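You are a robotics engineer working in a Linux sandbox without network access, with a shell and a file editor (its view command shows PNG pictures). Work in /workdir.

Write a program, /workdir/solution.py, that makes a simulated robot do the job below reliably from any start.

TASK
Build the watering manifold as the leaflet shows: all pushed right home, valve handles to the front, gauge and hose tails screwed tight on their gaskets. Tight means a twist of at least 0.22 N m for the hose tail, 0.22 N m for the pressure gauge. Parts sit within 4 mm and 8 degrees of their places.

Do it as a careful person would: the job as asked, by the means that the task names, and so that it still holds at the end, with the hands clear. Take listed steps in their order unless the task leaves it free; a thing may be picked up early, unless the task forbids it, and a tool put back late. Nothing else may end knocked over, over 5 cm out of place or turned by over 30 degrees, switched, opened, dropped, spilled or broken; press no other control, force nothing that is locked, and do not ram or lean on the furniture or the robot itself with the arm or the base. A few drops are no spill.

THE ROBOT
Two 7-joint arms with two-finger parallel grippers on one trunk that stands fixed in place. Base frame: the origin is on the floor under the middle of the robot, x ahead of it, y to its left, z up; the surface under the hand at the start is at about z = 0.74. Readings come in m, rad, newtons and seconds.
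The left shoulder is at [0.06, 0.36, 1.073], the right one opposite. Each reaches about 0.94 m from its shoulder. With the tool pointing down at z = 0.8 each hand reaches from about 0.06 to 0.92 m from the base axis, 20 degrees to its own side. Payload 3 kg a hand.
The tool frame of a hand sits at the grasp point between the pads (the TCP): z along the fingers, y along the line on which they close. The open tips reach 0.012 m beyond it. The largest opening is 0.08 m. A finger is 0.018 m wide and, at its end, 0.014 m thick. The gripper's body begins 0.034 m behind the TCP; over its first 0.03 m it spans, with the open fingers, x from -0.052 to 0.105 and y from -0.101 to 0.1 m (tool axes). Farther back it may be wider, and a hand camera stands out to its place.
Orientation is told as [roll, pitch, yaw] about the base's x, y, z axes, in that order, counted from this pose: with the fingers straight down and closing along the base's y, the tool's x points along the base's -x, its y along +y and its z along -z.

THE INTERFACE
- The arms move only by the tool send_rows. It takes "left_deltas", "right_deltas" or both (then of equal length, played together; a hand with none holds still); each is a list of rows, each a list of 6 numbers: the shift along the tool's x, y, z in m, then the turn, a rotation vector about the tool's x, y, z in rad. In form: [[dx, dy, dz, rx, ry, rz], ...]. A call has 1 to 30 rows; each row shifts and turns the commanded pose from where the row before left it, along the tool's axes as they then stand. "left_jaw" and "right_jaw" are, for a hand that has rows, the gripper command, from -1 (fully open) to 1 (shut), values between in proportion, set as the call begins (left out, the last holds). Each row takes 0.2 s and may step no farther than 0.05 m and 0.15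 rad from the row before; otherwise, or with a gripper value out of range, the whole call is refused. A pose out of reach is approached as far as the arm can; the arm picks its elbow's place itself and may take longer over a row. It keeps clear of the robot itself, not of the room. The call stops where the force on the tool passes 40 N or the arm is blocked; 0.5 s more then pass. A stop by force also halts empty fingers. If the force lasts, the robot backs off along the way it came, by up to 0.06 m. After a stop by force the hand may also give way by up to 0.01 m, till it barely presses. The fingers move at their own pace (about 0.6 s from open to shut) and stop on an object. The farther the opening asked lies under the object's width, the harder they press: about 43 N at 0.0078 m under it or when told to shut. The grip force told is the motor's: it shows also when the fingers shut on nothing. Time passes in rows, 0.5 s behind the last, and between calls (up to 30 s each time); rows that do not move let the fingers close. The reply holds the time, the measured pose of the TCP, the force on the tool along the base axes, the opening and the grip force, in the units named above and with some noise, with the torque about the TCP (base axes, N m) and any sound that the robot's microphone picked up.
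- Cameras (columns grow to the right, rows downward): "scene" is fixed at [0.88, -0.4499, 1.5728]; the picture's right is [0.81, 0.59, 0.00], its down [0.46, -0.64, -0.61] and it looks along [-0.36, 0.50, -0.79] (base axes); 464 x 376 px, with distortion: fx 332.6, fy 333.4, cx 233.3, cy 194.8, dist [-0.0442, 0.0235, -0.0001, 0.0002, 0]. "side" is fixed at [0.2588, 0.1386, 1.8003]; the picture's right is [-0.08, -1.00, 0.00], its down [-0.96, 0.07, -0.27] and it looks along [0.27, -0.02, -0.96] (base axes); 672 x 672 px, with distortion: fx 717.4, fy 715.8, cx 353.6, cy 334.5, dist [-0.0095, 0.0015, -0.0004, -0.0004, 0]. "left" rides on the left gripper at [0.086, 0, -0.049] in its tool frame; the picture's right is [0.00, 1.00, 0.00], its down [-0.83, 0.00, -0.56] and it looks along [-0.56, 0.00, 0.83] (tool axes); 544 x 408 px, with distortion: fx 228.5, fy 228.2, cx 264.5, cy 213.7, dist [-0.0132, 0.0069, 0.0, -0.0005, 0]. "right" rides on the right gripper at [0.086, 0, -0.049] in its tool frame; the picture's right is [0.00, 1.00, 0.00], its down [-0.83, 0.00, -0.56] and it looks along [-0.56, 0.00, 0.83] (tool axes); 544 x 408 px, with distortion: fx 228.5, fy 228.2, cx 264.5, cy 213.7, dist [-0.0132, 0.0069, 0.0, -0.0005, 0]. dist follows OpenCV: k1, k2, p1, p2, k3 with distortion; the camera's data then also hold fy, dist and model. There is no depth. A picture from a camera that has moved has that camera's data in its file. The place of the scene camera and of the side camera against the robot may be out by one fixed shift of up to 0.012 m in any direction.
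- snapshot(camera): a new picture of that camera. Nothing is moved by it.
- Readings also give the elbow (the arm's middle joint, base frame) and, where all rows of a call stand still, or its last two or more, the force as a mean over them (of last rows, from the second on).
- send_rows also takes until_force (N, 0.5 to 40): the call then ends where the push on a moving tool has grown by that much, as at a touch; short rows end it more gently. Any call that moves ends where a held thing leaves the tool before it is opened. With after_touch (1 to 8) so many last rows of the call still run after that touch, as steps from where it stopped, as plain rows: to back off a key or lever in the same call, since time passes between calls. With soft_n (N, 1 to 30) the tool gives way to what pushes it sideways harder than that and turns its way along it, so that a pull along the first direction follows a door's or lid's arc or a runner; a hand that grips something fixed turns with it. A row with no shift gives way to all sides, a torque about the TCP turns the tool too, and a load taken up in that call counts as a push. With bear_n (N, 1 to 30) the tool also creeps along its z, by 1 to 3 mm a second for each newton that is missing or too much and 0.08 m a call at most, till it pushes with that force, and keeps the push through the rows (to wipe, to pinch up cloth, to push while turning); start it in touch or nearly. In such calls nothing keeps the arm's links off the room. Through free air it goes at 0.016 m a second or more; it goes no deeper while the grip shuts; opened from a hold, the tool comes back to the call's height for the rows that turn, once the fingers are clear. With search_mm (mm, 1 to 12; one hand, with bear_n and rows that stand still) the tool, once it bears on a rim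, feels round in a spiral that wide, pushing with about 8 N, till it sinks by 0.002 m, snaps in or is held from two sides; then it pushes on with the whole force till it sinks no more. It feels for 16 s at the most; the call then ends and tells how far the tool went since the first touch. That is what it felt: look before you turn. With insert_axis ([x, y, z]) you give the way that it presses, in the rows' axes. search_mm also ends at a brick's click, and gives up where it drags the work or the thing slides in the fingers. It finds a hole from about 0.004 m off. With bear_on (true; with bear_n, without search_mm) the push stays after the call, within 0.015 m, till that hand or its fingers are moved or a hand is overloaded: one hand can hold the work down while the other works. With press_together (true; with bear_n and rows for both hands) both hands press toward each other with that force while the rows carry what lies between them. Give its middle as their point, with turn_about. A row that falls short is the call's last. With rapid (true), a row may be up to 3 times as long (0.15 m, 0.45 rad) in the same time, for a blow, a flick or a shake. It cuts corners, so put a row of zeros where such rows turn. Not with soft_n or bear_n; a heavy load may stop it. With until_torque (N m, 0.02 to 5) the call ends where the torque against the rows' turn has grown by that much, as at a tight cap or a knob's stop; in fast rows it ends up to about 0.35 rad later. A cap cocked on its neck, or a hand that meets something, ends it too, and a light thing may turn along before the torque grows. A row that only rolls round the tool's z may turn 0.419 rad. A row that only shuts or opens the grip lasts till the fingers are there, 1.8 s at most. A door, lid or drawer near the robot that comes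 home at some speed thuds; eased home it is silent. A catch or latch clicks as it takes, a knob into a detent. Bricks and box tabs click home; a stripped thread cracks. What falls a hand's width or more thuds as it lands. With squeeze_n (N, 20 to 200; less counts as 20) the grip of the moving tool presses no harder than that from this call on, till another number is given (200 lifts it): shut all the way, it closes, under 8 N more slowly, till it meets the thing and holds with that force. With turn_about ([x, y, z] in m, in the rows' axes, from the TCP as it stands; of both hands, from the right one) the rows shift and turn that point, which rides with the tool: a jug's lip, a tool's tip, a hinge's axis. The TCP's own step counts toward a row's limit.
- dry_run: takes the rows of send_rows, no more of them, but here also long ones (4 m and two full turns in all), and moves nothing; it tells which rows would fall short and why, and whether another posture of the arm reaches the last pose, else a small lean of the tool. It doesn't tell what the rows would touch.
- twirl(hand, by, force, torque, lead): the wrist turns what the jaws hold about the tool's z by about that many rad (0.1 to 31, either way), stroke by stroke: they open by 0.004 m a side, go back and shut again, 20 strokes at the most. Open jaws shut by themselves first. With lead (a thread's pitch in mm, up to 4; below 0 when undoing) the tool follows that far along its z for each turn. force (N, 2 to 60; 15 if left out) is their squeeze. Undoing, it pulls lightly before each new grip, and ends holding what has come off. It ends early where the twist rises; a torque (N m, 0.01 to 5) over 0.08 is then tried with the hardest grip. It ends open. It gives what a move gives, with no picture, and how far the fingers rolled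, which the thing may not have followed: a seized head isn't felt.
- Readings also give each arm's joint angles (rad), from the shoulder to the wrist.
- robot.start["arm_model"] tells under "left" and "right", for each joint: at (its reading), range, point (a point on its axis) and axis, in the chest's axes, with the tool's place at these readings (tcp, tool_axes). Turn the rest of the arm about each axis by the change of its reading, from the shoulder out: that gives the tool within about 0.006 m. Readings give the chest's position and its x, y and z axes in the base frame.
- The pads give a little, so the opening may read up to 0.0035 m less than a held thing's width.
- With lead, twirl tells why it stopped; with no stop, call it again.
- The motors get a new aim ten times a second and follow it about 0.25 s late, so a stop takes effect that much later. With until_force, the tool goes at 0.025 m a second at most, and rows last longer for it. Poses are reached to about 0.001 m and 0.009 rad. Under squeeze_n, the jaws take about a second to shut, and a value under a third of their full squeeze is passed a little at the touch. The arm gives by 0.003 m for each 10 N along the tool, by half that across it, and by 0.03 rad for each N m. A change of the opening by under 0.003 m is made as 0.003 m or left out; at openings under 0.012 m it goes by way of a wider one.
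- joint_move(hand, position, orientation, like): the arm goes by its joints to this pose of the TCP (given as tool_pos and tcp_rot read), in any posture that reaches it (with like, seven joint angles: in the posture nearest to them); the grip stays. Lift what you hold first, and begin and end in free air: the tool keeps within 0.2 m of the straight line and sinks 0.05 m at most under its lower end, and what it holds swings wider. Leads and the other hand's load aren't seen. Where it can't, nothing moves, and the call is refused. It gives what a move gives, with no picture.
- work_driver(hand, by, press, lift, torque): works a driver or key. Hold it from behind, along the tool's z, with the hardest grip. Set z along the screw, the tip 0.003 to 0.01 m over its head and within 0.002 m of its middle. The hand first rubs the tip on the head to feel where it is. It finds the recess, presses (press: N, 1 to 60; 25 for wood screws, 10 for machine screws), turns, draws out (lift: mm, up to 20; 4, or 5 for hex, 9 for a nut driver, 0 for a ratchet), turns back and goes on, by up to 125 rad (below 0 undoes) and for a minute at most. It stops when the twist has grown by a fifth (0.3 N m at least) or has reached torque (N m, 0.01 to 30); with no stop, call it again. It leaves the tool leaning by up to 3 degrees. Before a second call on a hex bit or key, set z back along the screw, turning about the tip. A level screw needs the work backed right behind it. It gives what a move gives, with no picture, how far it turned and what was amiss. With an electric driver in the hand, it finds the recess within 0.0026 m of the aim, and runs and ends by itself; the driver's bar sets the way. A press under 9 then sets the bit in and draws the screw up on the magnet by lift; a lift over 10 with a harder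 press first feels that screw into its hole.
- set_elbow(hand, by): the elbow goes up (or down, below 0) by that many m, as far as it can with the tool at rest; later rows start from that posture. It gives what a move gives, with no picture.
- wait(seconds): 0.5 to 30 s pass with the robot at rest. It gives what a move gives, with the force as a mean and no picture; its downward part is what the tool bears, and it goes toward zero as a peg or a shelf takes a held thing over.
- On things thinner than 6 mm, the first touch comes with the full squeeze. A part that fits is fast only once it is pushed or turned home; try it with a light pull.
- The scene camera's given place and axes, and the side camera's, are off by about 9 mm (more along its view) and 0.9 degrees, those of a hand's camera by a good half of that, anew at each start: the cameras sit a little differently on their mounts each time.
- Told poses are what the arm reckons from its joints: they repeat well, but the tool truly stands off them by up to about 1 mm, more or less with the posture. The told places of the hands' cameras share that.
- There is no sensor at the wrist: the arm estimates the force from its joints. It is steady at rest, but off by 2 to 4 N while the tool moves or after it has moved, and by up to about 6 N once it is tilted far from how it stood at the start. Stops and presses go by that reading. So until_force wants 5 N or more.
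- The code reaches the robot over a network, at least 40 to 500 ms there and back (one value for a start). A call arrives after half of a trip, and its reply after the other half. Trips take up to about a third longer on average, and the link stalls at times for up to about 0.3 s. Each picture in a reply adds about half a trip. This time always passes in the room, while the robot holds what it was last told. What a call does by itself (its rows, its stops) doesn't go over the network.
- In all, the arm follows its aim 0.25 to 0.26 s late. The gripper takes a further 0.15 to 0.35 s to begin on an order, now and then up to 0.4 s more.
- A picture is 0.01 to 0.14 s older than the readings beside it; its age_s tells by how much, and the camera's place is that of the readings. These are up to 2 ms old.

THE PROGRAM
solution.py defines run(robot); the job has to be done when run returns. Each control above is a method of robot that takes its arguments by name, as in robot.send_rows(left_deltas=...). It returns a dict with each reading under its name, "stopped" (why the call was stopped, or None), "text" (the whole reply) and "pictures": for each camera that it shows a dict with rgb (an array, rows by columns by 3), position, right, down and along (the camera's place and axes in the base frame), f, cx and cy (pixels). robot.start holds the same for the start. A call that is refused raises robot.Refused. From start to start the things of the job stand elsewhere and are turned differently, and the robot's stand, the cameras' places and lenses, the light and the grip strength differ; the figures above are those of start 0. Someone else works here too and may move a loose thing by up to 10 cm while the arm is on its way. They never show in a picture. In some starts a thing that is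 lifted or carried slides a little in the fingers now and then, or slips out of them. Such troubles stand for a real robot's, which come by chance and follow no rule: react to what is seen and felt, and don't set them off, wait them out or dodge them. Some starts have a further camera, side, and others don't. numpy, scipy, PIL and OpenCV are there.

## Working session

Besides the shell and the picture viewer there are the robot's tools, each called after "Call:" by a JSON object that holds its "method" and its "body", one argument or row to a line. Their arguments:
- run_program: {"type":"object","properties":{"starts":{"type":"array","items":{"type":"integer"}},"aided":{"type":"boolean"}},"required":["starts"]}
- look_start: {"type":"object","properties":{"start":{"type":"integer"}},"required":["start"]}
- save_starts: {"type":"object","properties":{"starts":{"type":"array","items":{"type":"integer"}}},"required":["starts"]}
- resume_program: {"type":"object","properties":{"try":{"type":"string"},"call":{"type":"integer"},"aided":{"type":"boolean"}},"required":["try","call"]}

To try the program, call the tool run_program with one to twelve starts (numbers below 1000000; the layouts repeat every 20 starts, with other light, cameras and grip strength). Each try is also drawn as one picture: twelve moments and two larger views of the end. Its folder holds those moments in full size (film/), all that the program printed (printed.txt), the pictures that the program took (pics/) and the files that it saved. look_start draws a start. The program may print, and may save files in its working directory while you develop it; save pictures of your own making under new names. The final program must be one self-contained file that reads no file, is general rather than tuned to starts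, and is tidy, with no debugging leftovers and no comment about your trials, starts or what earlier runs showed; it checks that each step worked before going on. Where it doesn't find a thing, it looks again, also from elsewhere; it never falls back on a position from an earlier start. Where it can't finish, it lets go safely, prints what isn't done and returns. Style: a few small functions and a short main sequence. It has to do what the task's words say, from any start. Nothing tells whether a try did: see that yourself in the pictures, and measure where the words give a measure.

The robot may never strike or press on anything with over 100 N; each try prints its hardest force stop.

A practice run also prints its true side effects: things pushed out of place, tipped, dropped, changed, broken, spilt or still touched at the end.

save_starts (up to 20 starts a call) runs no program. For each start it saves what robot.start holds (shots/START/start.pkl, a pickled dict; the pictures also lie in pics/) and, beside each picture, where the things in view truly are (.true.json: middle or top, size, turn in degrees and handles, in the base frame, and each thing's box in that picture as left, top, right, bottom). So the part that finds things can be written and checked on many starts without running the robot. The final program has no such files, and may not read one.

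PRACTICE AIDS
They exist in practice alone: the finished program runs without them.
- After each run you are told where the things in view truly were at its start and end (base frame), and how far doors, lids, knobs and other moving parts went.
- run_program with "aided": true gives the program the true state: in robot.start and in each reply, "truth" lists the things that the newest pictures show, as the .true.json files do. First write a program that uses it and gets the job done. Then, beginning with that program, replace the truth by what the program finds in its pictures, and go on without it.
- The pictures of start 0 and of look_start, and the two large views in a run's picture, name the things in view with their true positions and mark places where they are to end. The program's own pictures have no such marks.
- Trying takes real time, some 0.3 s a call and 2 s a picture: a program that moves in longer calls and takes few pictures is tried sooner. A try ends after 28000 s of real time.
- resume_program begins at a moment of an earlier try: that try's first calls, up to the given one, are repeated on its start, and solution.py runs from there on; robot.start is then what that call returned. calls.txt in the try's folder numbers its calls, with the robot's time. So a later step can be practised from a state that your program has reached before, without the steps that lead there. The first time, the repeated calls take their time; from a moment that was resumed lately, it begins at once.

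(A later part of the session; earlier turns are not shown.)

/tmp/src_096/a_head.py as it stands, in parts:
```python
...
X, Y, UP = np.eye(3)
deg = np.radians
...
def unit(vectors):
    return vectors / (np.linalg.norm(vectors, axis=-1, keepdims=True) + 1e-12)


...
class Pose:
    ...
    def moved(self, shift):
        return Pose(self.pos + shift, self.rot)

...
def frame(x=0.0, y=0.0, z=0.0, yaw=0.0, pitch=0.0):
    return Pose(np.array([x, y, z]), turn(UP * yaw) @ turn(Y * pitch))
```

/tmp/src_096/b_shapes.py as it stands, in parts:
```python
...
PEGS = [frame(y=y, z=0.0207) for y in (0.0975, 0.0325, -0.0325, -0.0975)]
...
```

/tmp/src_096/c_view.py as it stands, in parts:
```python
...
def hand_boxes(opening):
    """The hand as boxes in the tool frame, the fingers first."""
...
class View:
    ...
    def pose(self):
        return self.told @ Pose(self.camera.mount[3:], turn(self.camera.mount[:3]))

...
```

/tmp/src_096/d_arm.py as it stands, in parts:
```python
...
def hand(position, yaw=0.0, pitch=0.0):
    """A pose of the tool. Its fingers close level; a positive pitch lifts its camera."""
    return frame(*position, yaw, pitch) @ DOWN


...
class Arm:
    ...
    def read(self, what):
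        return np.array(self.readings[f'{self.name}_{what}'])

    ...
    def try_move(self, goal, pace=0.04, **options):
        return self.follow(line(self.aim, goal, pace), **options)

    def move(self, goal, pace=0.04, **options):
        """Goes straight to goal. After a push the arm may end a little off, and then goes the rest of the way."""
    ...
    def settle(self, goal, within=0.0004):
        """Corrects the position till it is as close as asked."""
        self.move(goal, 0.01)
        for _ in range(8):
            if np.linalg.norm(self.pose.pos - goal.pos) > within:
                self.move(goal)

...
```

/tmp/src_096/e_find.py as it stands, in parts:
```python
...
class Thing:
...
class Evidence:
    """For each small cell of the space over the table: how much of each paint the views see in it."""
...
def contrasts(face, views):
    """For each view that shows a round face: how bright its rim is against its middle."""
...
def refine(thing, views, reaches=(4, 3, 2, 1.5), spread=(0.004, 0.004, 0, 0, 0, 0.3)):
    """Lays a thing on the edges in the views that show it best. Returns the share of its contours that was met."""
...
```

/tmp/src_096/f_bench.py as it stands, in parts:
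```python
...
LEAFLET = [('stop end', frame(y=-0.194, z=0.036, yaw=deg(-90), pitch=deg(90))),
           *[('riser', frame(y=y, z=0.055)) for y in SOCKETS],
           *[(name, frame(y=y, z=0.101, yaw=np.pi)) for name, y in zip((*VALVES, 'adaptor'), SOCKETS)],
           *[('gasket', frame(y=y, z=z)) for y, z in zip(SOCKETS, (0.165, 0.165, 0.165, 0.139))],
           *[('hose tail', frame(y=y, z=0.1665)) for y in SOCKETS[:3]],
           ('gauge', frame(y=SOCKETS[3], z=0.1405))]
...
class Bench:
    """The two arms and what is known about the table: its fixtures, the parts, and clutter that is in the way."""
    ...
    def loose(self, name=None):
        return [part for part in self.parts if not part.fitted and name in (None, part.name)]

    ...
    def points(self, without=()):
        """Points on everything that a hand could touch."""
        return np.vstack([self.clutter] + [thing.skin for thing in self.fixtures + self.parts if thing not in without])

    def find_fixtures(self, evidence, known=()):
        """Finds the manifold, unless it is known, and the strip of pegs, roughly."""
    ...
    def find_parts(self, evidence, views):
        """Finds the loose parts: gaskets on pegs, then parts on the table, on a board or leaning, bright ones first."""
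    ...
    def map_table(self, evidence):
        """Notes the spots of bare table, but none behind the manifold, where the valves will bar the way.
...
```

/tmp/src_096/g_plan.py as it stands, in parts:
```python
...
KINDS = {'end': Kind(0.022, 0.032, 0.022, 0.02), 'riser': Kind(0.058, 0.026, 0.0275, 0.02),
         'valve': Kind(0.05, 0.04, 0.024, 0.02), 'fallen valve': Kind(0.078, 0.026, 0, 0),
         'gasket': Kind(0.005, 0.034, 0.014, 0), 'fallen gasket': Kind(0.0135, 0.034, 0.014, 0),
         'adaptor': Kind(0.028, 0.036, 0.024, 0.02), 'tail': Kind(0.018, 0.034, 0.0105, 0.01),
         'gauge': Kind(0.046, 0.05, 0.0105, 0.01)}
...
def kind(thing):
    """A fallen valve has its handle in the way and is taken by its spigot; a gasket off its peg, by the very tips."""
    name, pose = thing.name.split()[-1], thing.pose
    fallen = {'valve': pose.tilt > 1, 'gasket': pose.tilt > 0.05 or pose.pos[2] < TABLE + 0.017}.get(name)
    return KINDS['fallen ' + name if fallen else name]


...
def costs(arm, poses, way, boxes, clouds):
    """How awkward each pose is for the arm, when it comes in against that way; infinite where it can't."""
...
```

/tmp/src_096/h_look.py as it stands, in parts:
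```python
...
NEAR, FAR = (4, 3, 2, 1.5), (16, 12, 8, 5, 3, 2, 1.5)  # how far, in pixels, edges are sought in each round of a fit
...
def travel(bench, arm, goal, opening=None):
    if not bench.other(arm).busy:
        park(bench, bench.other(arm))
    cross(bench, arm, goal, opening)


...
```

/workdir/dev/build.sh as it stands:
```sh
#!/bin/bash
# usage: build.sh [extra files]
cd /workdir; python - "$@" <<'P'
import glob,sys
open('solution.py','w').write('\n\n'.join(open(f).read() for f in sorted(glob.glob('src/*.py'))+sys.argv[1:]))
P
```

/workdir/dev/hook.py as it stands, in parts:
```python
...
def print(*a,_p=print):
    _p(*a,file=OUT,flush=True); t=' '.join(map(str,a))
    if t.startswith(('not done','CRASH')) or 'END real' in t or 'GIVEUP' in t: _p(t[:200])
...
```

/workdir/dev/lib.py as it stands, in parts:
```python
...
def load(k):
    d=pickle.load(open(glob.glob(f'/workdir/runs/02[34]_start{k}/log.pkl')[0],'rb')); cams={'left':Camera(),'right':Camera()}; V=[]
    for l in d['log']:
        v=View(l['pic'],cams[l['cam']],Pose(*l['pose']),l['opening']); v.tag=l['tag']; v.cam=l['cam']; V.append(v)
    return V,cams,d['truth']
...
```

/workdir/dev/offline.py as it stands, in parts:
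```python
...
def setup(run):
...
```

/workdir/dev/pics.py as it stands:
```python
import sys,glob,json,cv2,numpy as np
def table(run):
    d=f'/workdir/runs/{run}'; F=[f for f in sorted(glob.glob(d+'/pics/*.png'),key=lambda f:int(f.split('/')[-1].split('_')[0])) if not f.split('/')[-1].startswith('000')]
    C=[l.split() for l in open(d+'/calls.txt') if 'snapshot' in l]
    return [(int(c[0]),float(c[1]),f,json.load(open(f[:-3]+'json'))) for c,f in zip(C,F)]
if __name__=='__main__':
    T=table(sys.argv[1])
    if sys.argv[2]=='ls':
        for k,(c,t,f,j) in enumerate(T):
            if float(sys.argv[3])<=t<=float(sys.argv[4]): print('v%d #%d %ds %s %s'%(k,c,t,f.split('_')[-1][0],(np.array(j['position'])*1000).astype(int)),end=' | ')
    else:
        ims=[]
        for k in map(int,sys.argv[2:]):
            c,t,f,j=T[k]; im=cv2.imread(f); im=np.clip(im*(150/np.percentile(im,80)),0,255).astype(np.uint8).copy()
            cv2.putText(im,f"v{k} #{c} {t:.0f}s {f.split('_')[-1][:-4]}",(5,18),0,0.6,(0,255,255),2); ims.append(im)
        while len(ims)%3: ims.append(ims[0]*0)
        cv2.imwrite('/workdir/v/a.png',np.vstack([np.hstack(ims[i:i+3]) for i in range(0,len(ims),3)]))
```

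View /workdir/v/a.png

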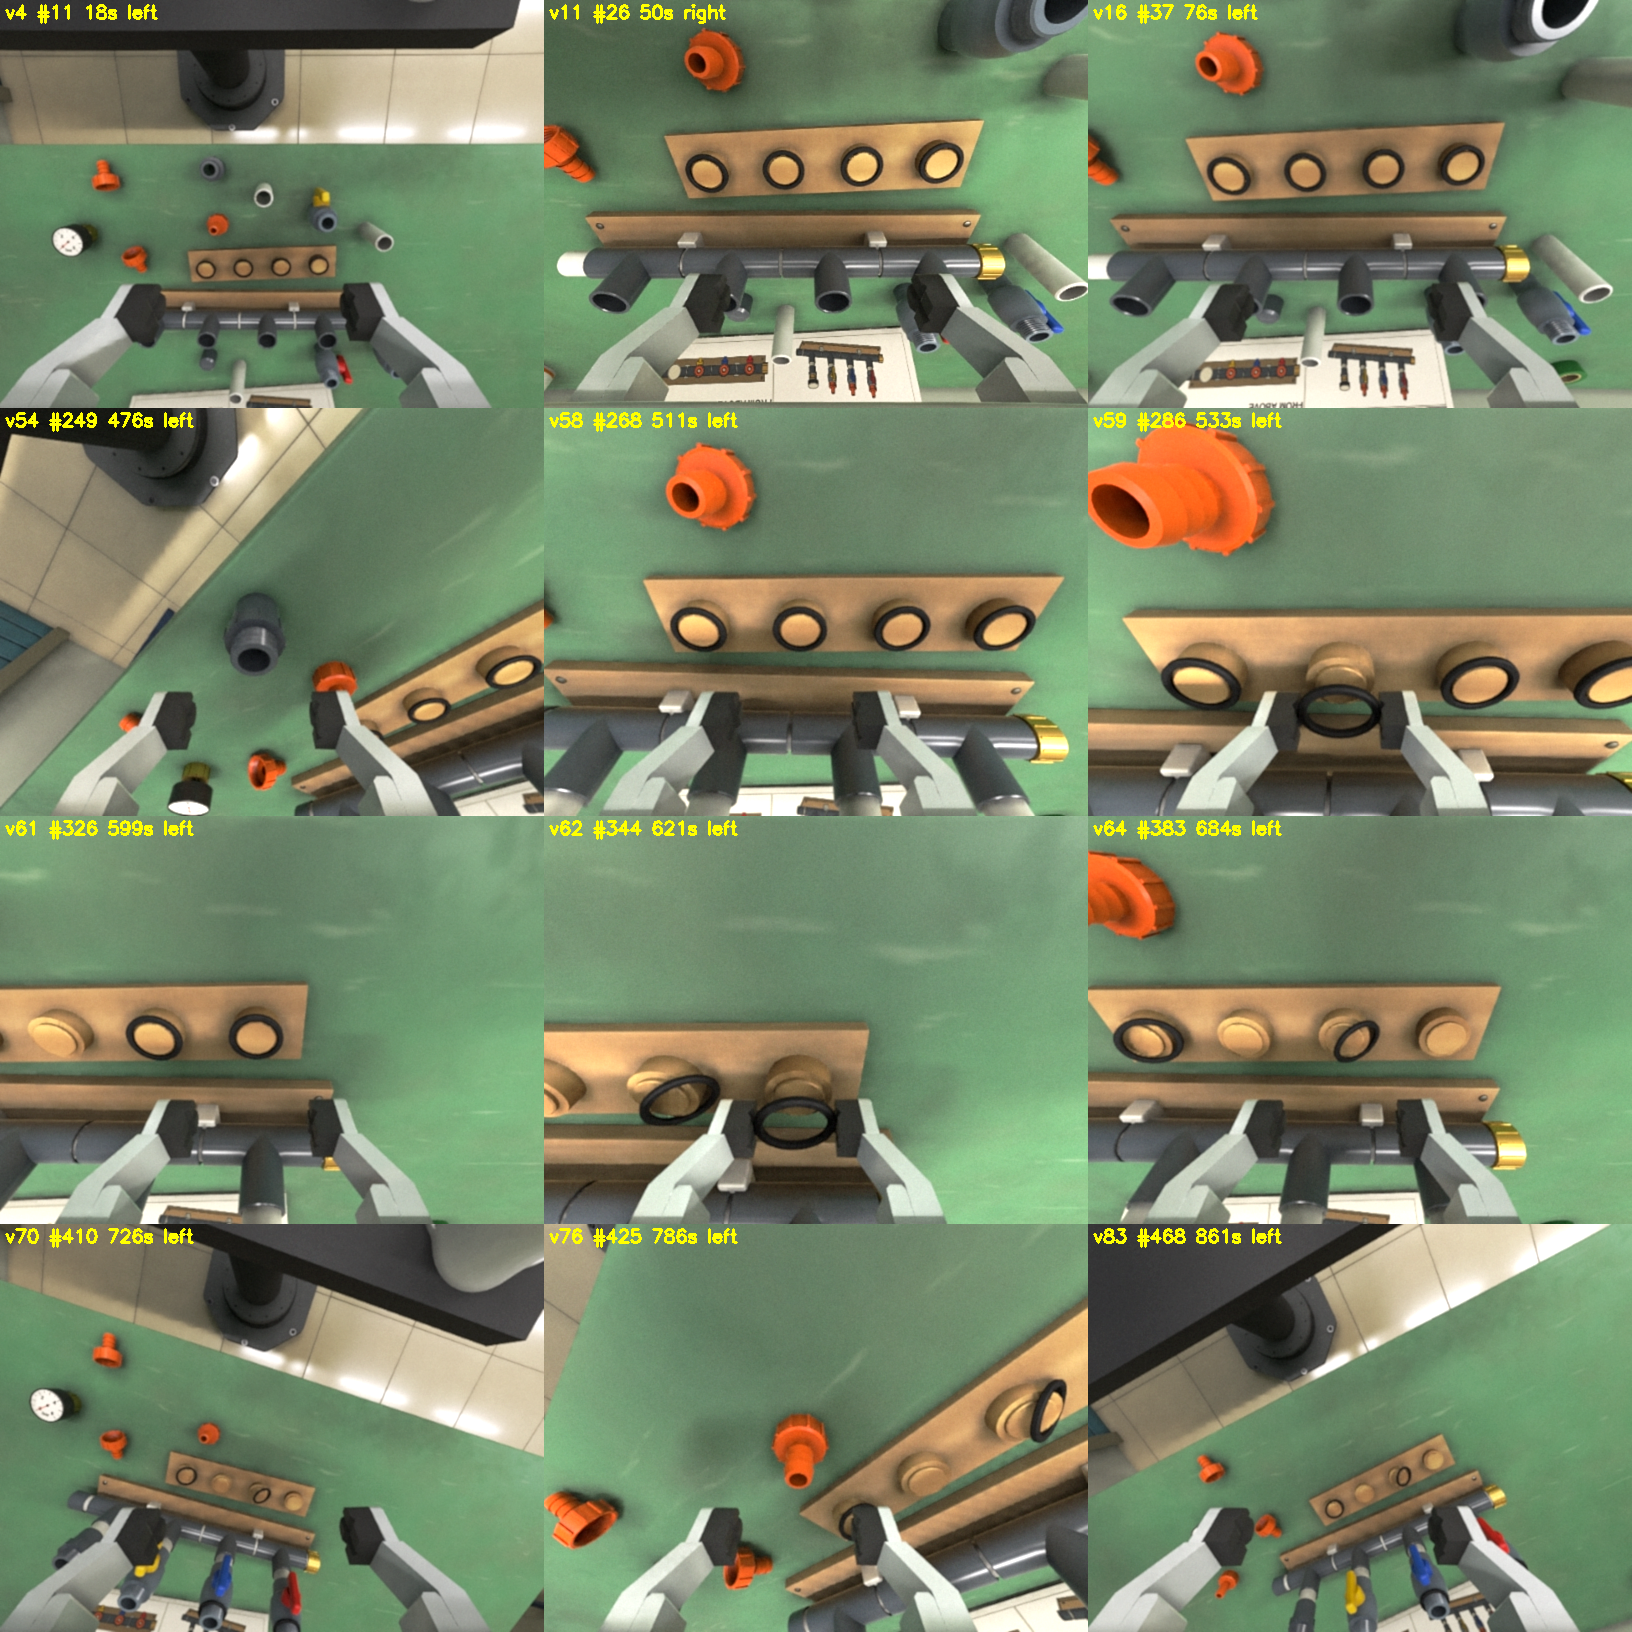

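```bash
cd /workdir; cat > /tmp/t1.py <<'EOF'
exec(open('/workdir/dev/offline.py').read())
run='096_start64'
b,V=setup(run)
M=b.fixtures[0].pose
print('M',M.pos,np.degrees(M.yaw),'strip',b.fixtures[1].pose.pos,np.degrees(b.fixtures[1].pose.yaw))
n=11
out={}
for span in ((66,76),(79,89),(90,100),(101,111)):
    b.parts=[Thing(name,M@place,mounted=True,fitted=True) for name,place in LEAFLET[:n]]
    S=[v() for v in V[span[0]:span[1]]]
    ev=Evidence(S); b.find_fixtures(ev,known=b.fixtures[:1]); refine(b.fixtures[1],S,FAR); b.find_parts(ev,S); b.map_table(ev)
    print(span,'strip',b.fixtures[1].pose.pos,round(np.degrees(b.fixtures[1].pose.yaw),1),[round(np.median(contrasts(b.fixtures[1].pose@p,S)),2) for p in PEGS])
    for p in b.loose('gasket'): print('   ',p.pose.pos,p.pose.axis,round(np.degrees(p.pose.tilt)),kind(p) is KINDS['gasket'],p.vague)
    out[span]=([(p.name,p.pose.pos,p.pose.rot,p.mounted,p.fitted,p.vague) for p in b.parts],b.clutter,b.spots,b.edge,(b.fixtures[1].pose.pos,b.fixtures[1].pose.rot))
pickle.dump(out,open('/tmp/s64.pkl','wb'))
im=[cv2.imread(table(run)[k][2]) for k in (59,62,64,76)]
crop=[im[0][200:400,40:340],im[1][180:380,30:330],im[2][130:330,10:310],im[3][130:330,244:544]]
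cv2.imwrite('v/a.png',np.vstack([np.hstack([cv2.resize(c,None,fx=3,fy=3,interpolation=cv2.INTER_CUBIC) for c in crop[k:k+2]]) for k in (0,2)]))
EOF
PYTHONPATH=$PYTHONPATH:dev timeout 560 python /tmp/t1.py 2>&1 | sed 's/np.float64//g; s/array//g' | tail -60; sed -n '326,349p' runs/096_start64/calls.txt | tr '\n' ';'
```

```text
cal 0.76025575
cal 0.75752395
M [0.6182 0.1    0.74  ] -0.1466922211104116 strip [0.5244 0.1392 0.74  ] 2.1696309778843417
(66, 76) strip [0.5253 0.1402 0.74  ] 1.9 [np.float32(0.83), np.float32(1.24), np.float32(0.92), np.float32(0.72)]
    [0.5289 0.0479 0.7617] [-0.0043  0.2568  0.9664] 15 False False
    [0.5275 0.1808 0.7597] [-0.1644 -0.5307 -0.8314] 146 False False
(79, 89) strip [0.5252 0.1403 0.74  ] 1.9 [np.float32(0.83), np.float32(1.14), np.float32(0.9), np.float32(0.68)]
    [0.5272 0.1811 0.7608] [0.1778 0.5065 0.8437] 32 False False
    [0.5289 0.048  0.7622] [0.0092 0.2721 0.9622] 16 False False
(90, 100) strip [0.5253 0.1403 0.74  ] 1.9 [np.float32(0.83), np.float32(1.26), np.float32(0.9), np.float32(0.72)]
    [0.5272 0.1807 0.7607] [0.187  0.5422 0.8192] 35 False False
    [0.529  0.0478 0.7618] [-0.0067  0.2588  0.9659] 15 False False
(101, 111) strip [0.5253 0.1405 0.74  ] 1.9 [np.float32(0.83), np.float32(1.16), np.float32(0.92), np.float32(0.69)]
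    [0.5286 0.0482 0.7625] [-0.0069  0.2774  0.9607] 16 False False
    [0.5274 0.1809 0.7599] [-0.1567 -0.5699 -0.8066] 144 False False
326 598.7 s snapshot;327 599.9 s send_rows;328 602.6 s send_rows;329 603.6 s send_rows;330 604.6 s send_rows;331 605.6 s send_rows;332 606.5 s send_rows;333 607.5 s send_rows;334 608.5 s send_rows;335 609.5 s send_rows;336 611.0 s send_rows;337 612.4 s send_rows;338 613.8 s send_rows;339 614.9 s send_rows;340 616.2 s wait;341 617.5 s wait;342 618.8 s wait;343 621.1 s send_rows;344 621.4 s snapshot;345 623.5 s send_rows;346 625.4 s send_rows;347 627.8 s send_rows;348 628.8 s send_rows;349 629.1 s snapshot;
```

View /workdir/v/a.png

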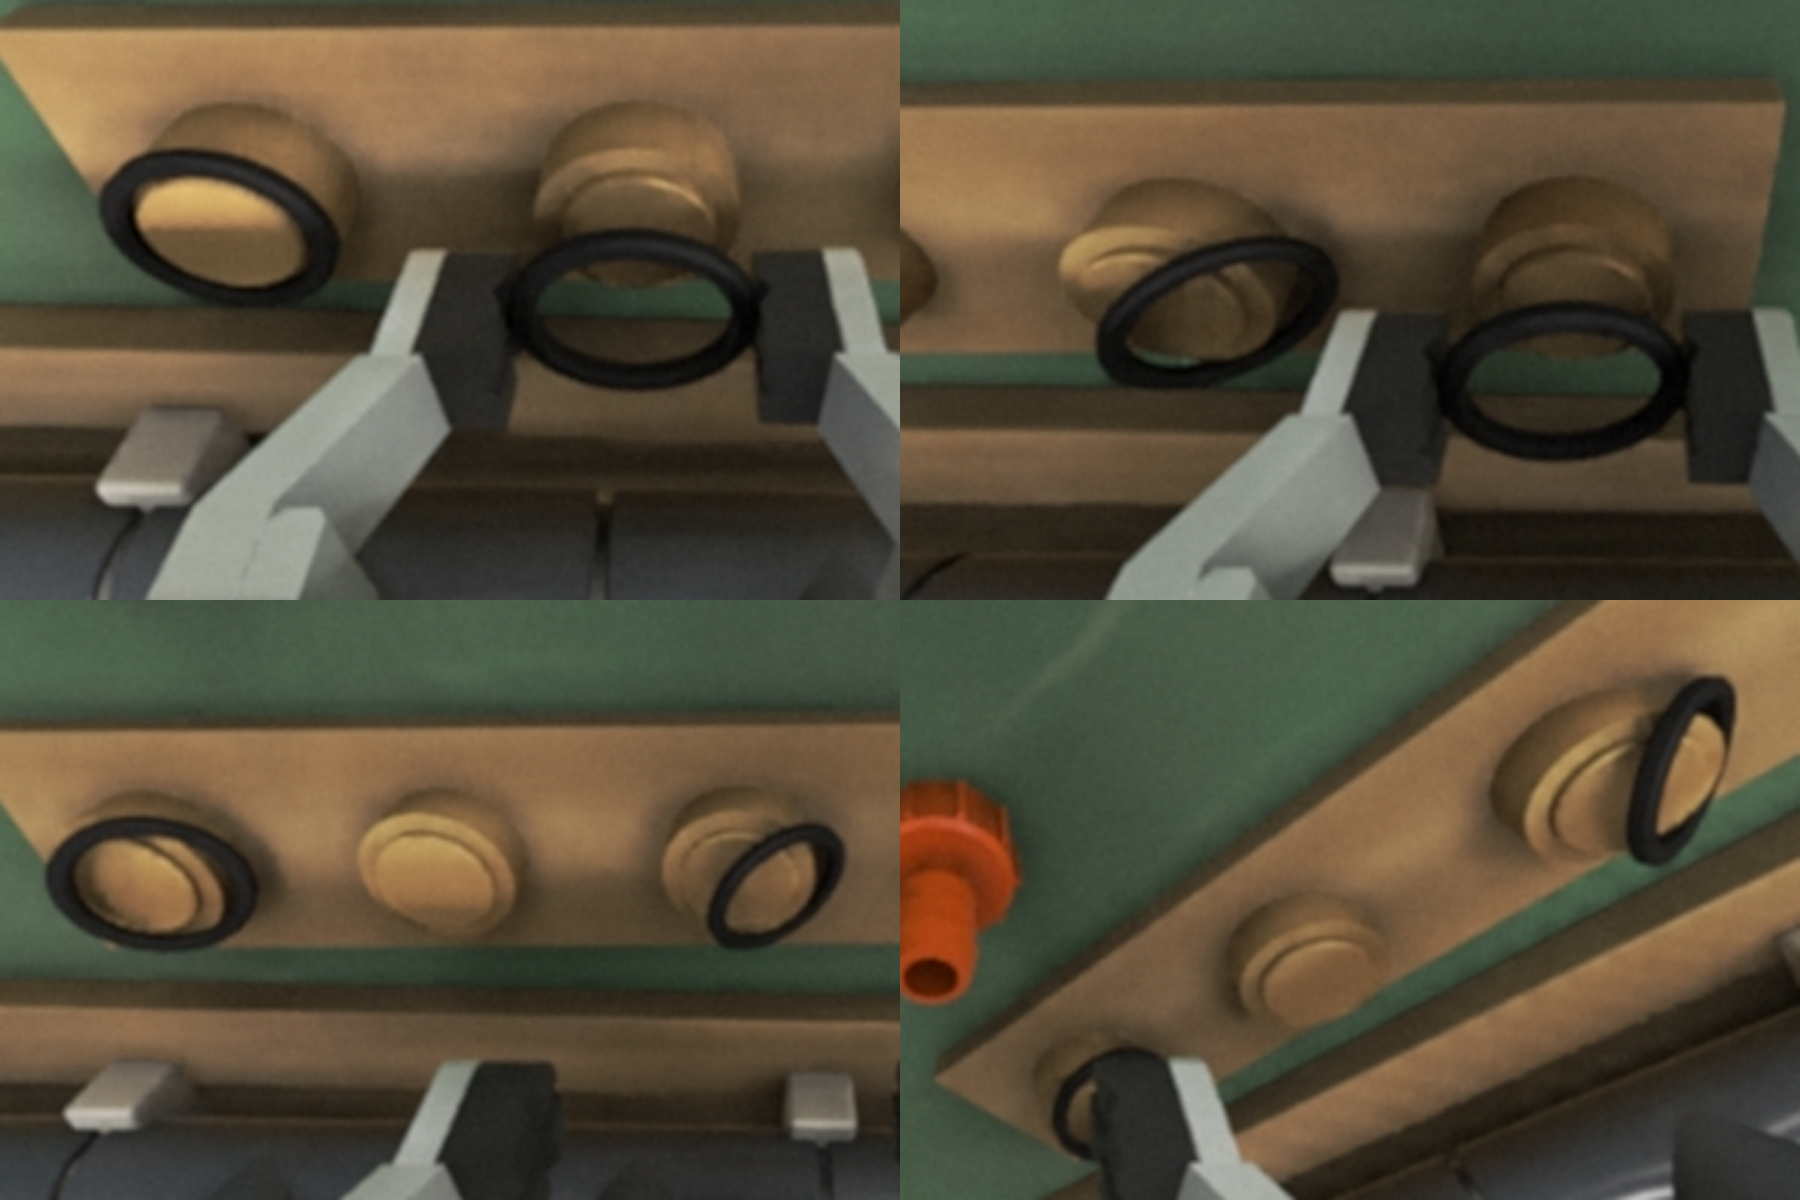

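```bash
cd /workdir; cat > /tmp/exp.py <<'EOF'
import pickle
def restore(robot):
    bench = Bench(robot)
    d = pickle.load(open('/workdir/runs/096_start64/cal.pkl', 'rb'))
    parts, bench.clutter, bench.spots, bench.edge, strip = pickle.load(open('/tmp/s64.pkl', 'rb'))[(66, 76)]
    bench.fixtures = [Thing(n, Pose(p, r)) for n, p, r in d['fix']]
    bench.fixtures[1].pose = Pose(*strip)
    for a, (m, g) in zip(bench.arms, d['cams']): a.camera.mount, a.camera.green = m, g
    bench.parts = [Thing(n, Pose(p, r), m, f, v) for n, p, r, m, f, v in parts]
    bench.calibrated, bench.surveys = True, 1
    return bench
def show(robot, tag):
    T = robot.snapshot(camera='left').get('truth') or []
    print(tag, [(t['centre'], t['tilt']) for t in T if 'gasket' in t['name'] and t['centre'][2] < 0.85])
EOF
cat > /tmp/exp1.py <<'EOF'
def reseat(bench, ring, robot):
    strip, arm = bench.fixtures[1].pose, bench.arms[int(ring.pose.pos[1] < 0)]
    peg = min((strip @ peg.pos for peg in PEGS), key=lambda peg: np.linalg.norm(peg - ring.pose.pos))
    side = strip.rot[:, 1] * np.sign((ring.pose.pos - peg) @ strip.rot[:, 1])
    steps = (0.005, 0.05), (0.005, 0.003), (-0.003, 0.003), (-0.0045, 0.009), (-0.0068, 0.012)
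    path = [hand(peg + side * aside + UP * up, strip.yaw) for aside, up in steps]
    travel(bench, arm, path[0], 0.048)
    for k, pose in enumerate(path[1:]):
        arm.move(pose, 0.001 if k else 0.005, until_force=6)
        show(robot, f'  step {k} {np.round((arm.pose.pos - pose.pos) * 1000, 1)}')
    arm.move(hand(peg + UP * 0.02, strip.yaw), 0.002)
    arm.move(path[0])
    show(robot, 'done')
def run(robot):
    bench = restore(robot)
    for ring in bench.loose('gasket'):
        reseat(bench, ring, robot)
EOF
dev/build.sh /tmp/exp.py /tmp/exp1.py
```

```text
(no output)
```

Call:
{"method": "resume_program", "body": {
  "try": "096_start64",
  "call": 383,
  "aided": true
}}

```text
start 64: the program crashed; ended at 688 s after 3 calls; force stops 1, the hardest at 40 N; side effects: mf valve yellow is still touched; picture: runs/097_start64/film.png
truly, at the start (base frame, m): white riser middle [0.624, 0.365, 0.775], turned 35.0 degrees; red outlet valve middle [0.714, 0.268, 0.778], turned 163.0 degrees; black gasket middle [0.52, 0.236, 0.761], turned -88.0 degrees; white riser middle [0.755, 0.092, 0.775], turned -179.0 degrees; blue outlet valve middle [0.692, 0.377, 0.778], turned 166.0 degrees; black gasket middle [0.523, 0.171, 0.761], turned -88.0 degrees; white riser middle [0.393, 0.142, 0.775], turned -83.0 degrees; yellow outlet valve middle [0.417, 0.23, 0.778], turned -86.0 degrees; black gasket middle [0.525, 0.106, 0.761], turned -88.0 degrees; white riser middle [0.46, 0.317, 0.775], turned 35.0 degrees; threaded adaptor middle [0.356, 0.065, 0.765], turned -55.0 degrees; black gasket middle [0.528, 0.041, 0.761], turned -88.0 degrees; grey stop end middle [0.729, 0.031, 0.754], turned 69.0 degrees; hose tail middle [0.449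, 0.064, 0.761], turned -100.0 degrees; hose tail middle [0.517, -0.079, 0.754], turned 7.0 degrees; hose tail middle [0.365, -0.111, 0.754], turned -162.0 degrees
truly, at the end (base frame, m): white riser middle [0.618, 0.242, 0.83], turned 3.0 degrees; red outlet valve middle [0.607, 0.243, 0.879], turned -90.0 degrees; black gasket middle [0.618, 0.147, 0.905], turned -135.0 degrees; white riser middle [0.618, -0.043, 0.83], turned 165.0 degrees; blue outlet valve middle [0.607, 0.148, 0.879], turned -91.0 degrees; black gasket middle [0.527, 0.181, 0.76], turned -89.0 degrees; white riser middle [0.618, 0.052, 0.83], turned -113.0 degrees; yellow outlet valve middle [0.608, 0.053, 0.879], turned -91.0 degrees; black gasket middle [0.618, 0.242, 0.905], turned -136.0 degrees; white riser middle [0.618, 0.147, 0.83], turned 19.0 degrees; threaded adaptor middle [0.618, -0.043, 0.866], turned -55.0 degrees; black gasket middle [0.529, 0.048, 0.761], turned -97.0 degrees; grey stop end middle [0.618, -0.108, 0.776], turned 180.0 degrees; hose tail middle [0.449, 0.064, 0.761], turned -100.0 degrees; hose tail middle [0.517, -0.079, 0.754], turned 7.0 degrees; hose tail middle [0.365, -0.111, 0.754], turned -162.0 degrees
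Traceback (most recent call last):
  File "solution.py", line 1674, in run
    reseat(bench, ring, robot)
    ~~~~~~^^^^^^^^^^^^^^^^^^^^
  File "solution.py", line 1664, in reseat
    travel(bench, arm, path[0], 0.048)
    ~~~~~~^^^^^^^^^^^^^^^^^^^^^^^^^^^^
  File "solution.py", line 1120, in travel
    cross(bench, arm, goal, opening)
    ~~~~~^^^^^^^^^^^^^^^^^^^^^^^^^^^
  File "solution.py", line 1108, in cross
    arm.move(goal)
    ~~~~~~~~^^^^^^
  File "solution.py", line 510, in move
    raise Trouble(f'the {self.name} hand did not get there: {self.readings["stopped"] or "it fell short"}')
<run_path>.Trouble: the left hand did not get there: stopped in row 2 (left hand): the force on the tool passed its limit at 40 N (the readings are from after the stop); the commanded pose is now the measured one
```

```bash
cd /workdir; dev/build.sh; ls runs | tail -1; python - <<'EOF'
import cv2,glob,numpy as np
r=sorted(glob.glob('/workdir/runs/*'))[-1]; F=sorted(glob.glob(r+'/pics/*left.png'))[-10:]
I=[cv2.imread(f)[140:400,100:440] for f in F]
cv2.imwrite('/workdir/v/a.png',np.vstack([np.hstack(I[:5]),np.hstack(I[5:])]))
EOF
```

```text
097_start64Traceback (most recent call last):
  File "<stdin>", line 4, in <module>
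    return _nx.concatenate(arrs, 1, dtype=dtype, casting=casting)
           ~~~~~~~~~~~~~~~^^^^^^^^^^^^^^^^^^^^^^^^^^^^^^^^^^^^^^^
ValueError: need at least one array to concatenate
```

View /workdir/v/a.png

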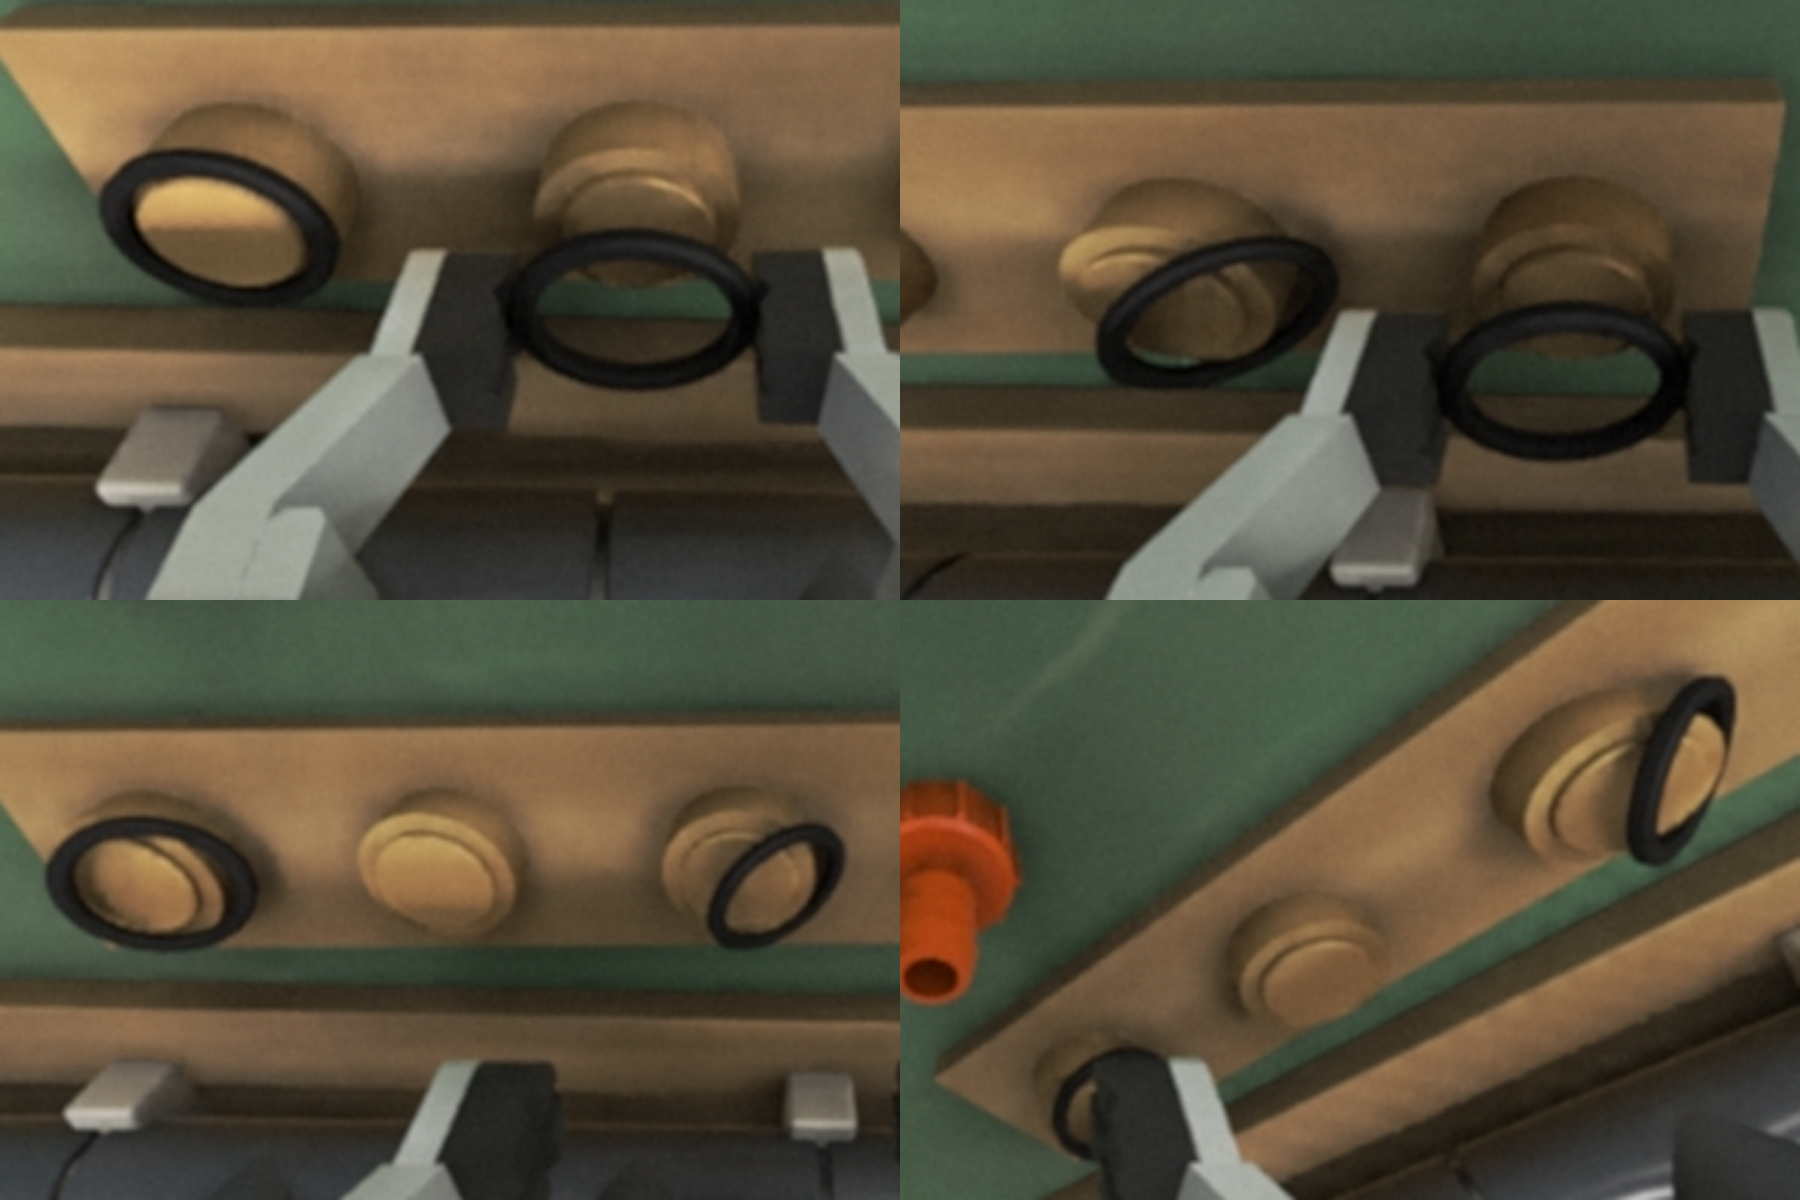

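```bash
cd /workdir; cat > /tmp/exp1.py <<'EOF'
def reseat(bench, ring, robot):
    strip, arm = bench.fixtures[1].pose, bench.arms[int(ring.pose.pos[1] < 0)]
    peg = min((strip @ peg.pos for peg in PEGS), key=lambda peg: np.linalg.norm(peg - ring.pose.pos))
    side = strip.rot[:, 1] * np.sign((ring.pose.pos - peg) @ strip.rot[:, 1])
    poses = [hand(peg + UP * 0.004, strip.yaw, pitch) for pitch in deg([0, -10, -15])]
    cost = costs(arm, poses, UP, hand_boxes(0.048), [bench.points([ring])])
    print(cost)
    if np.isinf(cost.min()): return
    steps = (0.005, 0.05), (0.005, 0), (-0.003, 0), (-0.0045, 0.005), (-0.0068, 0.008)
    path = [poses[cost.argmin()].moved(side * aside + UP * up) for aside, up in steps]
    travel(bench, arm, path[0], 0.048)
    for k, pose in enumerate(path[1:]):
        arm.move(pose, 0.001 if k else 0.005, until_force=6)
        show(robot, f'  step {k} {np.round((arm.pose.pos - pose.pos) * 1000, 1)}')
    arm.move(poses[cost.argmin()].moved(UP * 0.016), 0.002)
    arm.move(path[0])
    show(robot, 'done')
def run(robot):
    bench = restore(robot)
    for ring in bench.loose('gasket'):
        reseat(bench, ring, robot)
EOF
cat > /tmp/sheet10.py <<'EOF'
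import cv2,glob,numpy as np
r=sorted(glob.glob('/workdir/runs/*'))[-1]; F=sorted(glob.glob(r+'/pics/*left.png'))[-10:]
I=[cv2.imread(f)[140:400,100:440] for f in F]; I+=[I[0]*0]*(10-len(I))
cv2.imwrite('/workdir/v/a.png',np.vstack([np.hstack(I[:5]),np.hstack(I[5:])]))
EOF
dev/build.sh /tmp/exp.py /tmp/exp1.py
```

```text
(no output)
```

Call:
{"method": "resume_program", "body": {
  "try": "096_start64",
  "call": 383,
  "aided": true
}}

```text
start 64: the program ran to its end; ended at 721 s after 28 calls; force stops 0; side effects: none; picture: runs/098_start64/film.png
truly, at the start (base frame, m): white riser middle [0.624, 0.365, 0.775], turned 35.0 degrees; red outlet valve middle [0.714, 0.268, 0.778], turned 163.0 degrees; black gasket middle [0.52, 0.236, 0.761], turned -88.0 degrees; white riser middle [0.755, 0.092, 0.775], turned -179.0 degrees; blue outlet valve middle [0.692, 0.377, 0.778], turned 166.0 degrees; black gasket middle [0.523, 0.171, 0.761], turned -88.0 degrees; white riser middle [0.393, 0.142, 0.775], turned -83.0 degrees; yellow outlet valve middle [0.417, 0.23, 0.778], turned -86.0 degrees; black gasket middle [0.525, 0.106, 0.761], turned -88.0 degrees; white riser middle [0.46, 0.317, 0.775], turned 35.0 degrees; threaded adaptor middle [0.356, 0.065, 0.765], turned -55.0 degrees; black gasket middle [0.528, 0.041, 0.761], turned -88.0 degrees; grey stop end middle [0.729, 0.031, 0.754], turned 69.0 degrees; hose tail middle [0.449, 0.064, 0.761], turned -100.0 degrees; hose tail middle [0.517, -0.079, 0.754], turned 7.0 degrees; hose tail middle [0.365, -0.111, 0.754], turned -162.0 degrees
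truly, at the end (base frame, m): white riser middle [0.618, 0.242, 0.83], turned 3.0 degrees; red outlet valve middle [0.607, 0.243, 0.879], turned -90.0 degrees; black gasket middle [0.618, 0.147, 0.905], turned -136.0 degrees; white riser middle [0.618, -0.043, 0.83], turned 165.0 degrees; blue outlet valve middle [0.608, 0.148, 0.879], turned -93.0 degrees; black gasket middle [0.528, 0.178, 0.76], turned -92.0 degrees; white riser middle [0.618, 0.052, 0.83], turned -113.0 degrees; yellow outlet valve middle [0.607, 0.053, 0.879], turned -91.0 degrees; black gasket middle [0.618, 0.242, 0.905], turned -136.0 degrees; white riser middle [0.618, 0.148, 0.83], turned 17.0 degrees; threaded adaptor middle [0.618, -0.043, 0.866], turned -55.0 degrees; black gasket middle [0.53, 0.052, 0.759], turned -90.0 degrees; grey stop end middle [0.618, -0.108, 0.776], turned 180.0 degrees; hose tail middle [0.449, 0.064, 0.761], turned -100.0 degrees; hose tail middle [0.517, -0.079, 0.754], turned 7.0 degrees; hose tail middle [0.365, -0.111, 0.754], turned -162.0 degrees
[       inf 2.03839395 2.21145547]
  step 0 [0.2 0.3 0.3] [([0.527, 0.181, 0.76], 35), ([0.529, 0.048, 0.761], 20)]
  step 1 [0.1 0.5 0.2] [([0.527, 0.181, 0.76], 35), ([0.529, 0.047, 0.762], 24)]
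  step 2 [-0.8 -0.2 -0.4] [([0.528, 0.179, 0.76], 35), ([0.529, 0.051, 0.759], 33)]
  step 3 [ 0.2 -0.9 -0.3] [([0.528, 0.179, 0.76], 35), ([0.529, 0.051, 0.759], 33)]
done [([0.528, 0.179, 0.76], 35), ([0.529, 0.051, 0.759], 33)]
[1.20211568 1.74103152 2.14245906]
  step 0 [ 0.5  0.3 -0.2] [([0.528, 0.18, 0.76], 35), ([0.53, 0.052, 0.759], 32)]
  step 1 [ 1.2  0.4 -0.2] [([0.528, 0.178, 0.76], 38), ([0.53, 0.052, 0.759], 32)]
  step 2 [-0.2  0.1 -0.6] [([0.528, 0.178, 0.76], 38), ([0.53, 0.052, 0.759], 32)]
  step 3 [ 0.1 -0.1  0.4] [([0.528, 0.178, 0.76], 38), ([0.53, 0.052, 0.759], 32)]
done [([0.528, 0.178, 0.76], 38), ([0.53, 0.052, 0.759], 32)]
```

```bash
cd /workdir; dev/build.sh; python /tmp/sheet10.py
```

```text
(no output)
```

View /workdir/v/a.png

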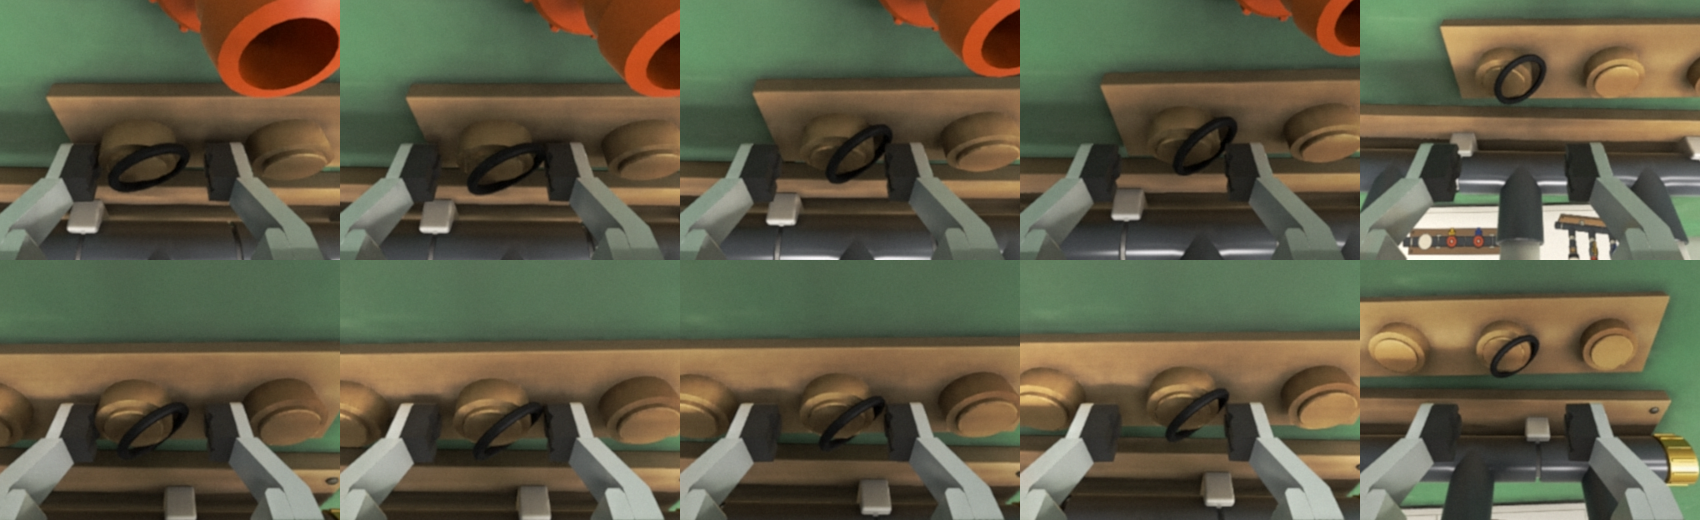

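```bash
cd /workdir; cat > /tmp/exp1.py <<'EOF'
def reseat(bench, ring, robot):
    strip, arm = bench.fixtures[1].pose, bench.arms[int(ring.pose.pos[1] < 0)]
    peg = min((strip @ peg.pos for peg in PEGS), key=lambda peg: np.linalg.norm(peg - ring.pose.pos))
    off = (ring.pose.pos - peg) * [1, 1, 0]
    side = strip.rot[:, 1] * np.sign(off @ strip.rot[:, 1])
    centred = hand(peg - side * 0.016 + UP * 0.001, strip.yaw, deg(-8)) @ frame(z=-0.012)
    start, end = centred.moved(off + unit(off) * 0.002), centred.moved(-unit(off) * 0.002)
    print(off, costs(arm, [start.moved(UP * 0.006), end.moved(UP * 0.006)], UP, hand_boxes(0.018), [bench.points([ring])]))
    travel(bench, arm, start.moved(UP * 0.05), 0.018)
    arm.settle(start.moved(UP * 0.015))
    arm.try_move(start.moved(UP * 0.002), 0.002, until_force=6)
    show(robot, f'  down {np.round((arm.pose.pos - start.pos) * 1000, 1)} {arm.read("width")}')
    for k in (0.4, 0.7, 1):
        pose = Pose(start.pos + k * (end.pos - start.pos) + UP * 0.002, start.rot)
        arm.move(pose, 0.001, until_force=6)
        show(robot, f'  step {k} {np.round((arm.pose.pos - pose.pos) * 1000, 1)}')
    arm.move(centred.moved(UP * 0.016), 0.002)
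    arm.move(centred.moved(UP * 0.05))
    show(robot, 'done')
def run(robot):
    bench = restore(robot)
    for ring in bench.loose('gasket'):
        reseat(bench, ring, robot)
EOF
dev/build.sh /tmp/exp.py /tmp/exp1.py
```

```text
(no output)
```

Call:
{"method": "resume_program", "body": {
  "try": "096_start64",
  "call": 383,
  "aided": true
}}

```text
start 64: the program ran to its end; ended at 733 s after 44 calls; force stops 0; side effects: none; picture: runs/099_start64/film.png
truly, at the start (base frame, m): white riser middle [0.624, 0.365, 0.775], turned 35.0 degrees; red outlet valve middle [0.714, 0.268, 0.778], turned 163.0 degrees; black gasket middle [0.52, 0.236, 0.761], turned -88.0 degrees; white riser middle [0.755, 0.092, 0.775], turned -179.0 degrees; blue outlet valve middle [0.692, 0.377, 0.778], turned 166.0 degrees; black gasket middle [0.523, 0.171, 0.761], turned -88.0 degrees; white riser middle [0.393, 0.142, 0.775], turned -83.0 degrees; yellow outlet valve middle [0.417, 0.23, 0.778], turned -86.0 degrees; black gasket middle [0.525, 0.106, 0.761], turned -88.0 degrees; white riser middle [0.46, 0.317, 0.775], turned 35.0 degrees; threaded adaptor middle [0.356, 0.065, 0.765], turned -55.0 degrees; black gasket middle [0.528, 0.041, 0.761], turned -88.0 degrees; grey stop end middle [0.729, 0.031, 0.754], turned 69.0 degrees; hose tail middle [0.449, 0.064, 0.761], turned -100.0 degrees; hose tail middle [0.517, -0.079, 0.754], turned 7.0 degrees; hose tail middle [0.365, -0.111, 0.754], turned -162.0 degrees
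truly, at the end (base frame, m): white riser middle [0.618, 0.242, 0.83], turned 3.0 degrees; red outlet valve middle [0.607, 0.243, 0.879], turned -90.0 degrees; black gasket middle [0.618, 0.147, 0.905], turned -135.0 degrees; white riser middle [0.618, -0.043, 0.83], turned 165.0 degrees; blue outlet valve middle [0.607, 0.148, 0.879], turned -91.0 degrees; black gasket middle [0.522, 0.174, 0.761], turned -84.0 degrees; white riser middle [0.618, 0.052, 0.83], turned -113.0 degrees; yellow outlet valve middle [0.607, 0.053, 0.879], turned -91.0 degrees; black gasket middle [0.618, 0.242, 0.905], turned -136.0 degrees; white riser middle [0.618, 0.147, 0.83], turned 19.0 degrees; threaded adaptor middle [0.618, -0.043, 0.866], turned -55.0 degrees; black gasket middle [0.526, 0.042, 0.762], turned -92.0 degrees; grey stop end middle [0.618, -0.108, 0.776], turned 180.0 degrees; hose tail middle [0.449, 0.064, 0.761], turned -100.0 degrees; hose tail middle [0.517, -0.079, 0.754], turned 7.0 degrees; hose tail middle [0.365, -0.111, 0.754], turned -162.0 degrees
[0.00032116 0.00512605 0.        ] [1.33173682 1.07365466]
  down [-0.1 -0.4  2.3] 0.0179 [([0.527, 0.181, 0.76], 35), ([0.529, 0.048, 0.761], 20)]
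  step 0.4 [-0.  0.  0.] [([0.527, 0.181, 0.76], 35), ([0.529, 0.048, 0.761], 20)]
  step 0.7 [-0.3  0.2  0.3] [([0.527, 0.181, 0.76], 35), ([0.528, 0.046, 0.761], 10)]
  step 1 [ 0.2 -0.5  0.6] [([0.527, 0.18, 0.76], 35), ([0.528, 0.044, 0.762], 6)]
done [([0.527, 0.18, 0.76], 35), ([0.528, 0.044, 0.762], 6)]
[ 0.00327071  0.00810733 -0.        ] [1.38940206 1.03751943]
  down [ 0.1 -0.4  1.6] 0.0179 [([0.527, 0.18, 0.76], 35), ([0.528, 0.044, 0.762], 6)]
  step 0.4 [-0.3 -0.1 -0.4] [([0.527, 0.179, 0.761], 20), ([0.527, 0.044, 0.762], 6)]
  step 0.7 [ 0.1 -0.3 -0.1] [([0.525, 0.176, 0.761], 14), ([0.527, 0.044, 0.762], 6)]
  step 1 [-0.3  0.3  0.1] [([0.523, 0.174, 0.761], 12), ([0.526, 0.043, 0.762], 6)]
done [([0.522, 0.174, 0.761], 14), ([0.526, 0.042, 0.762], 6)]
```

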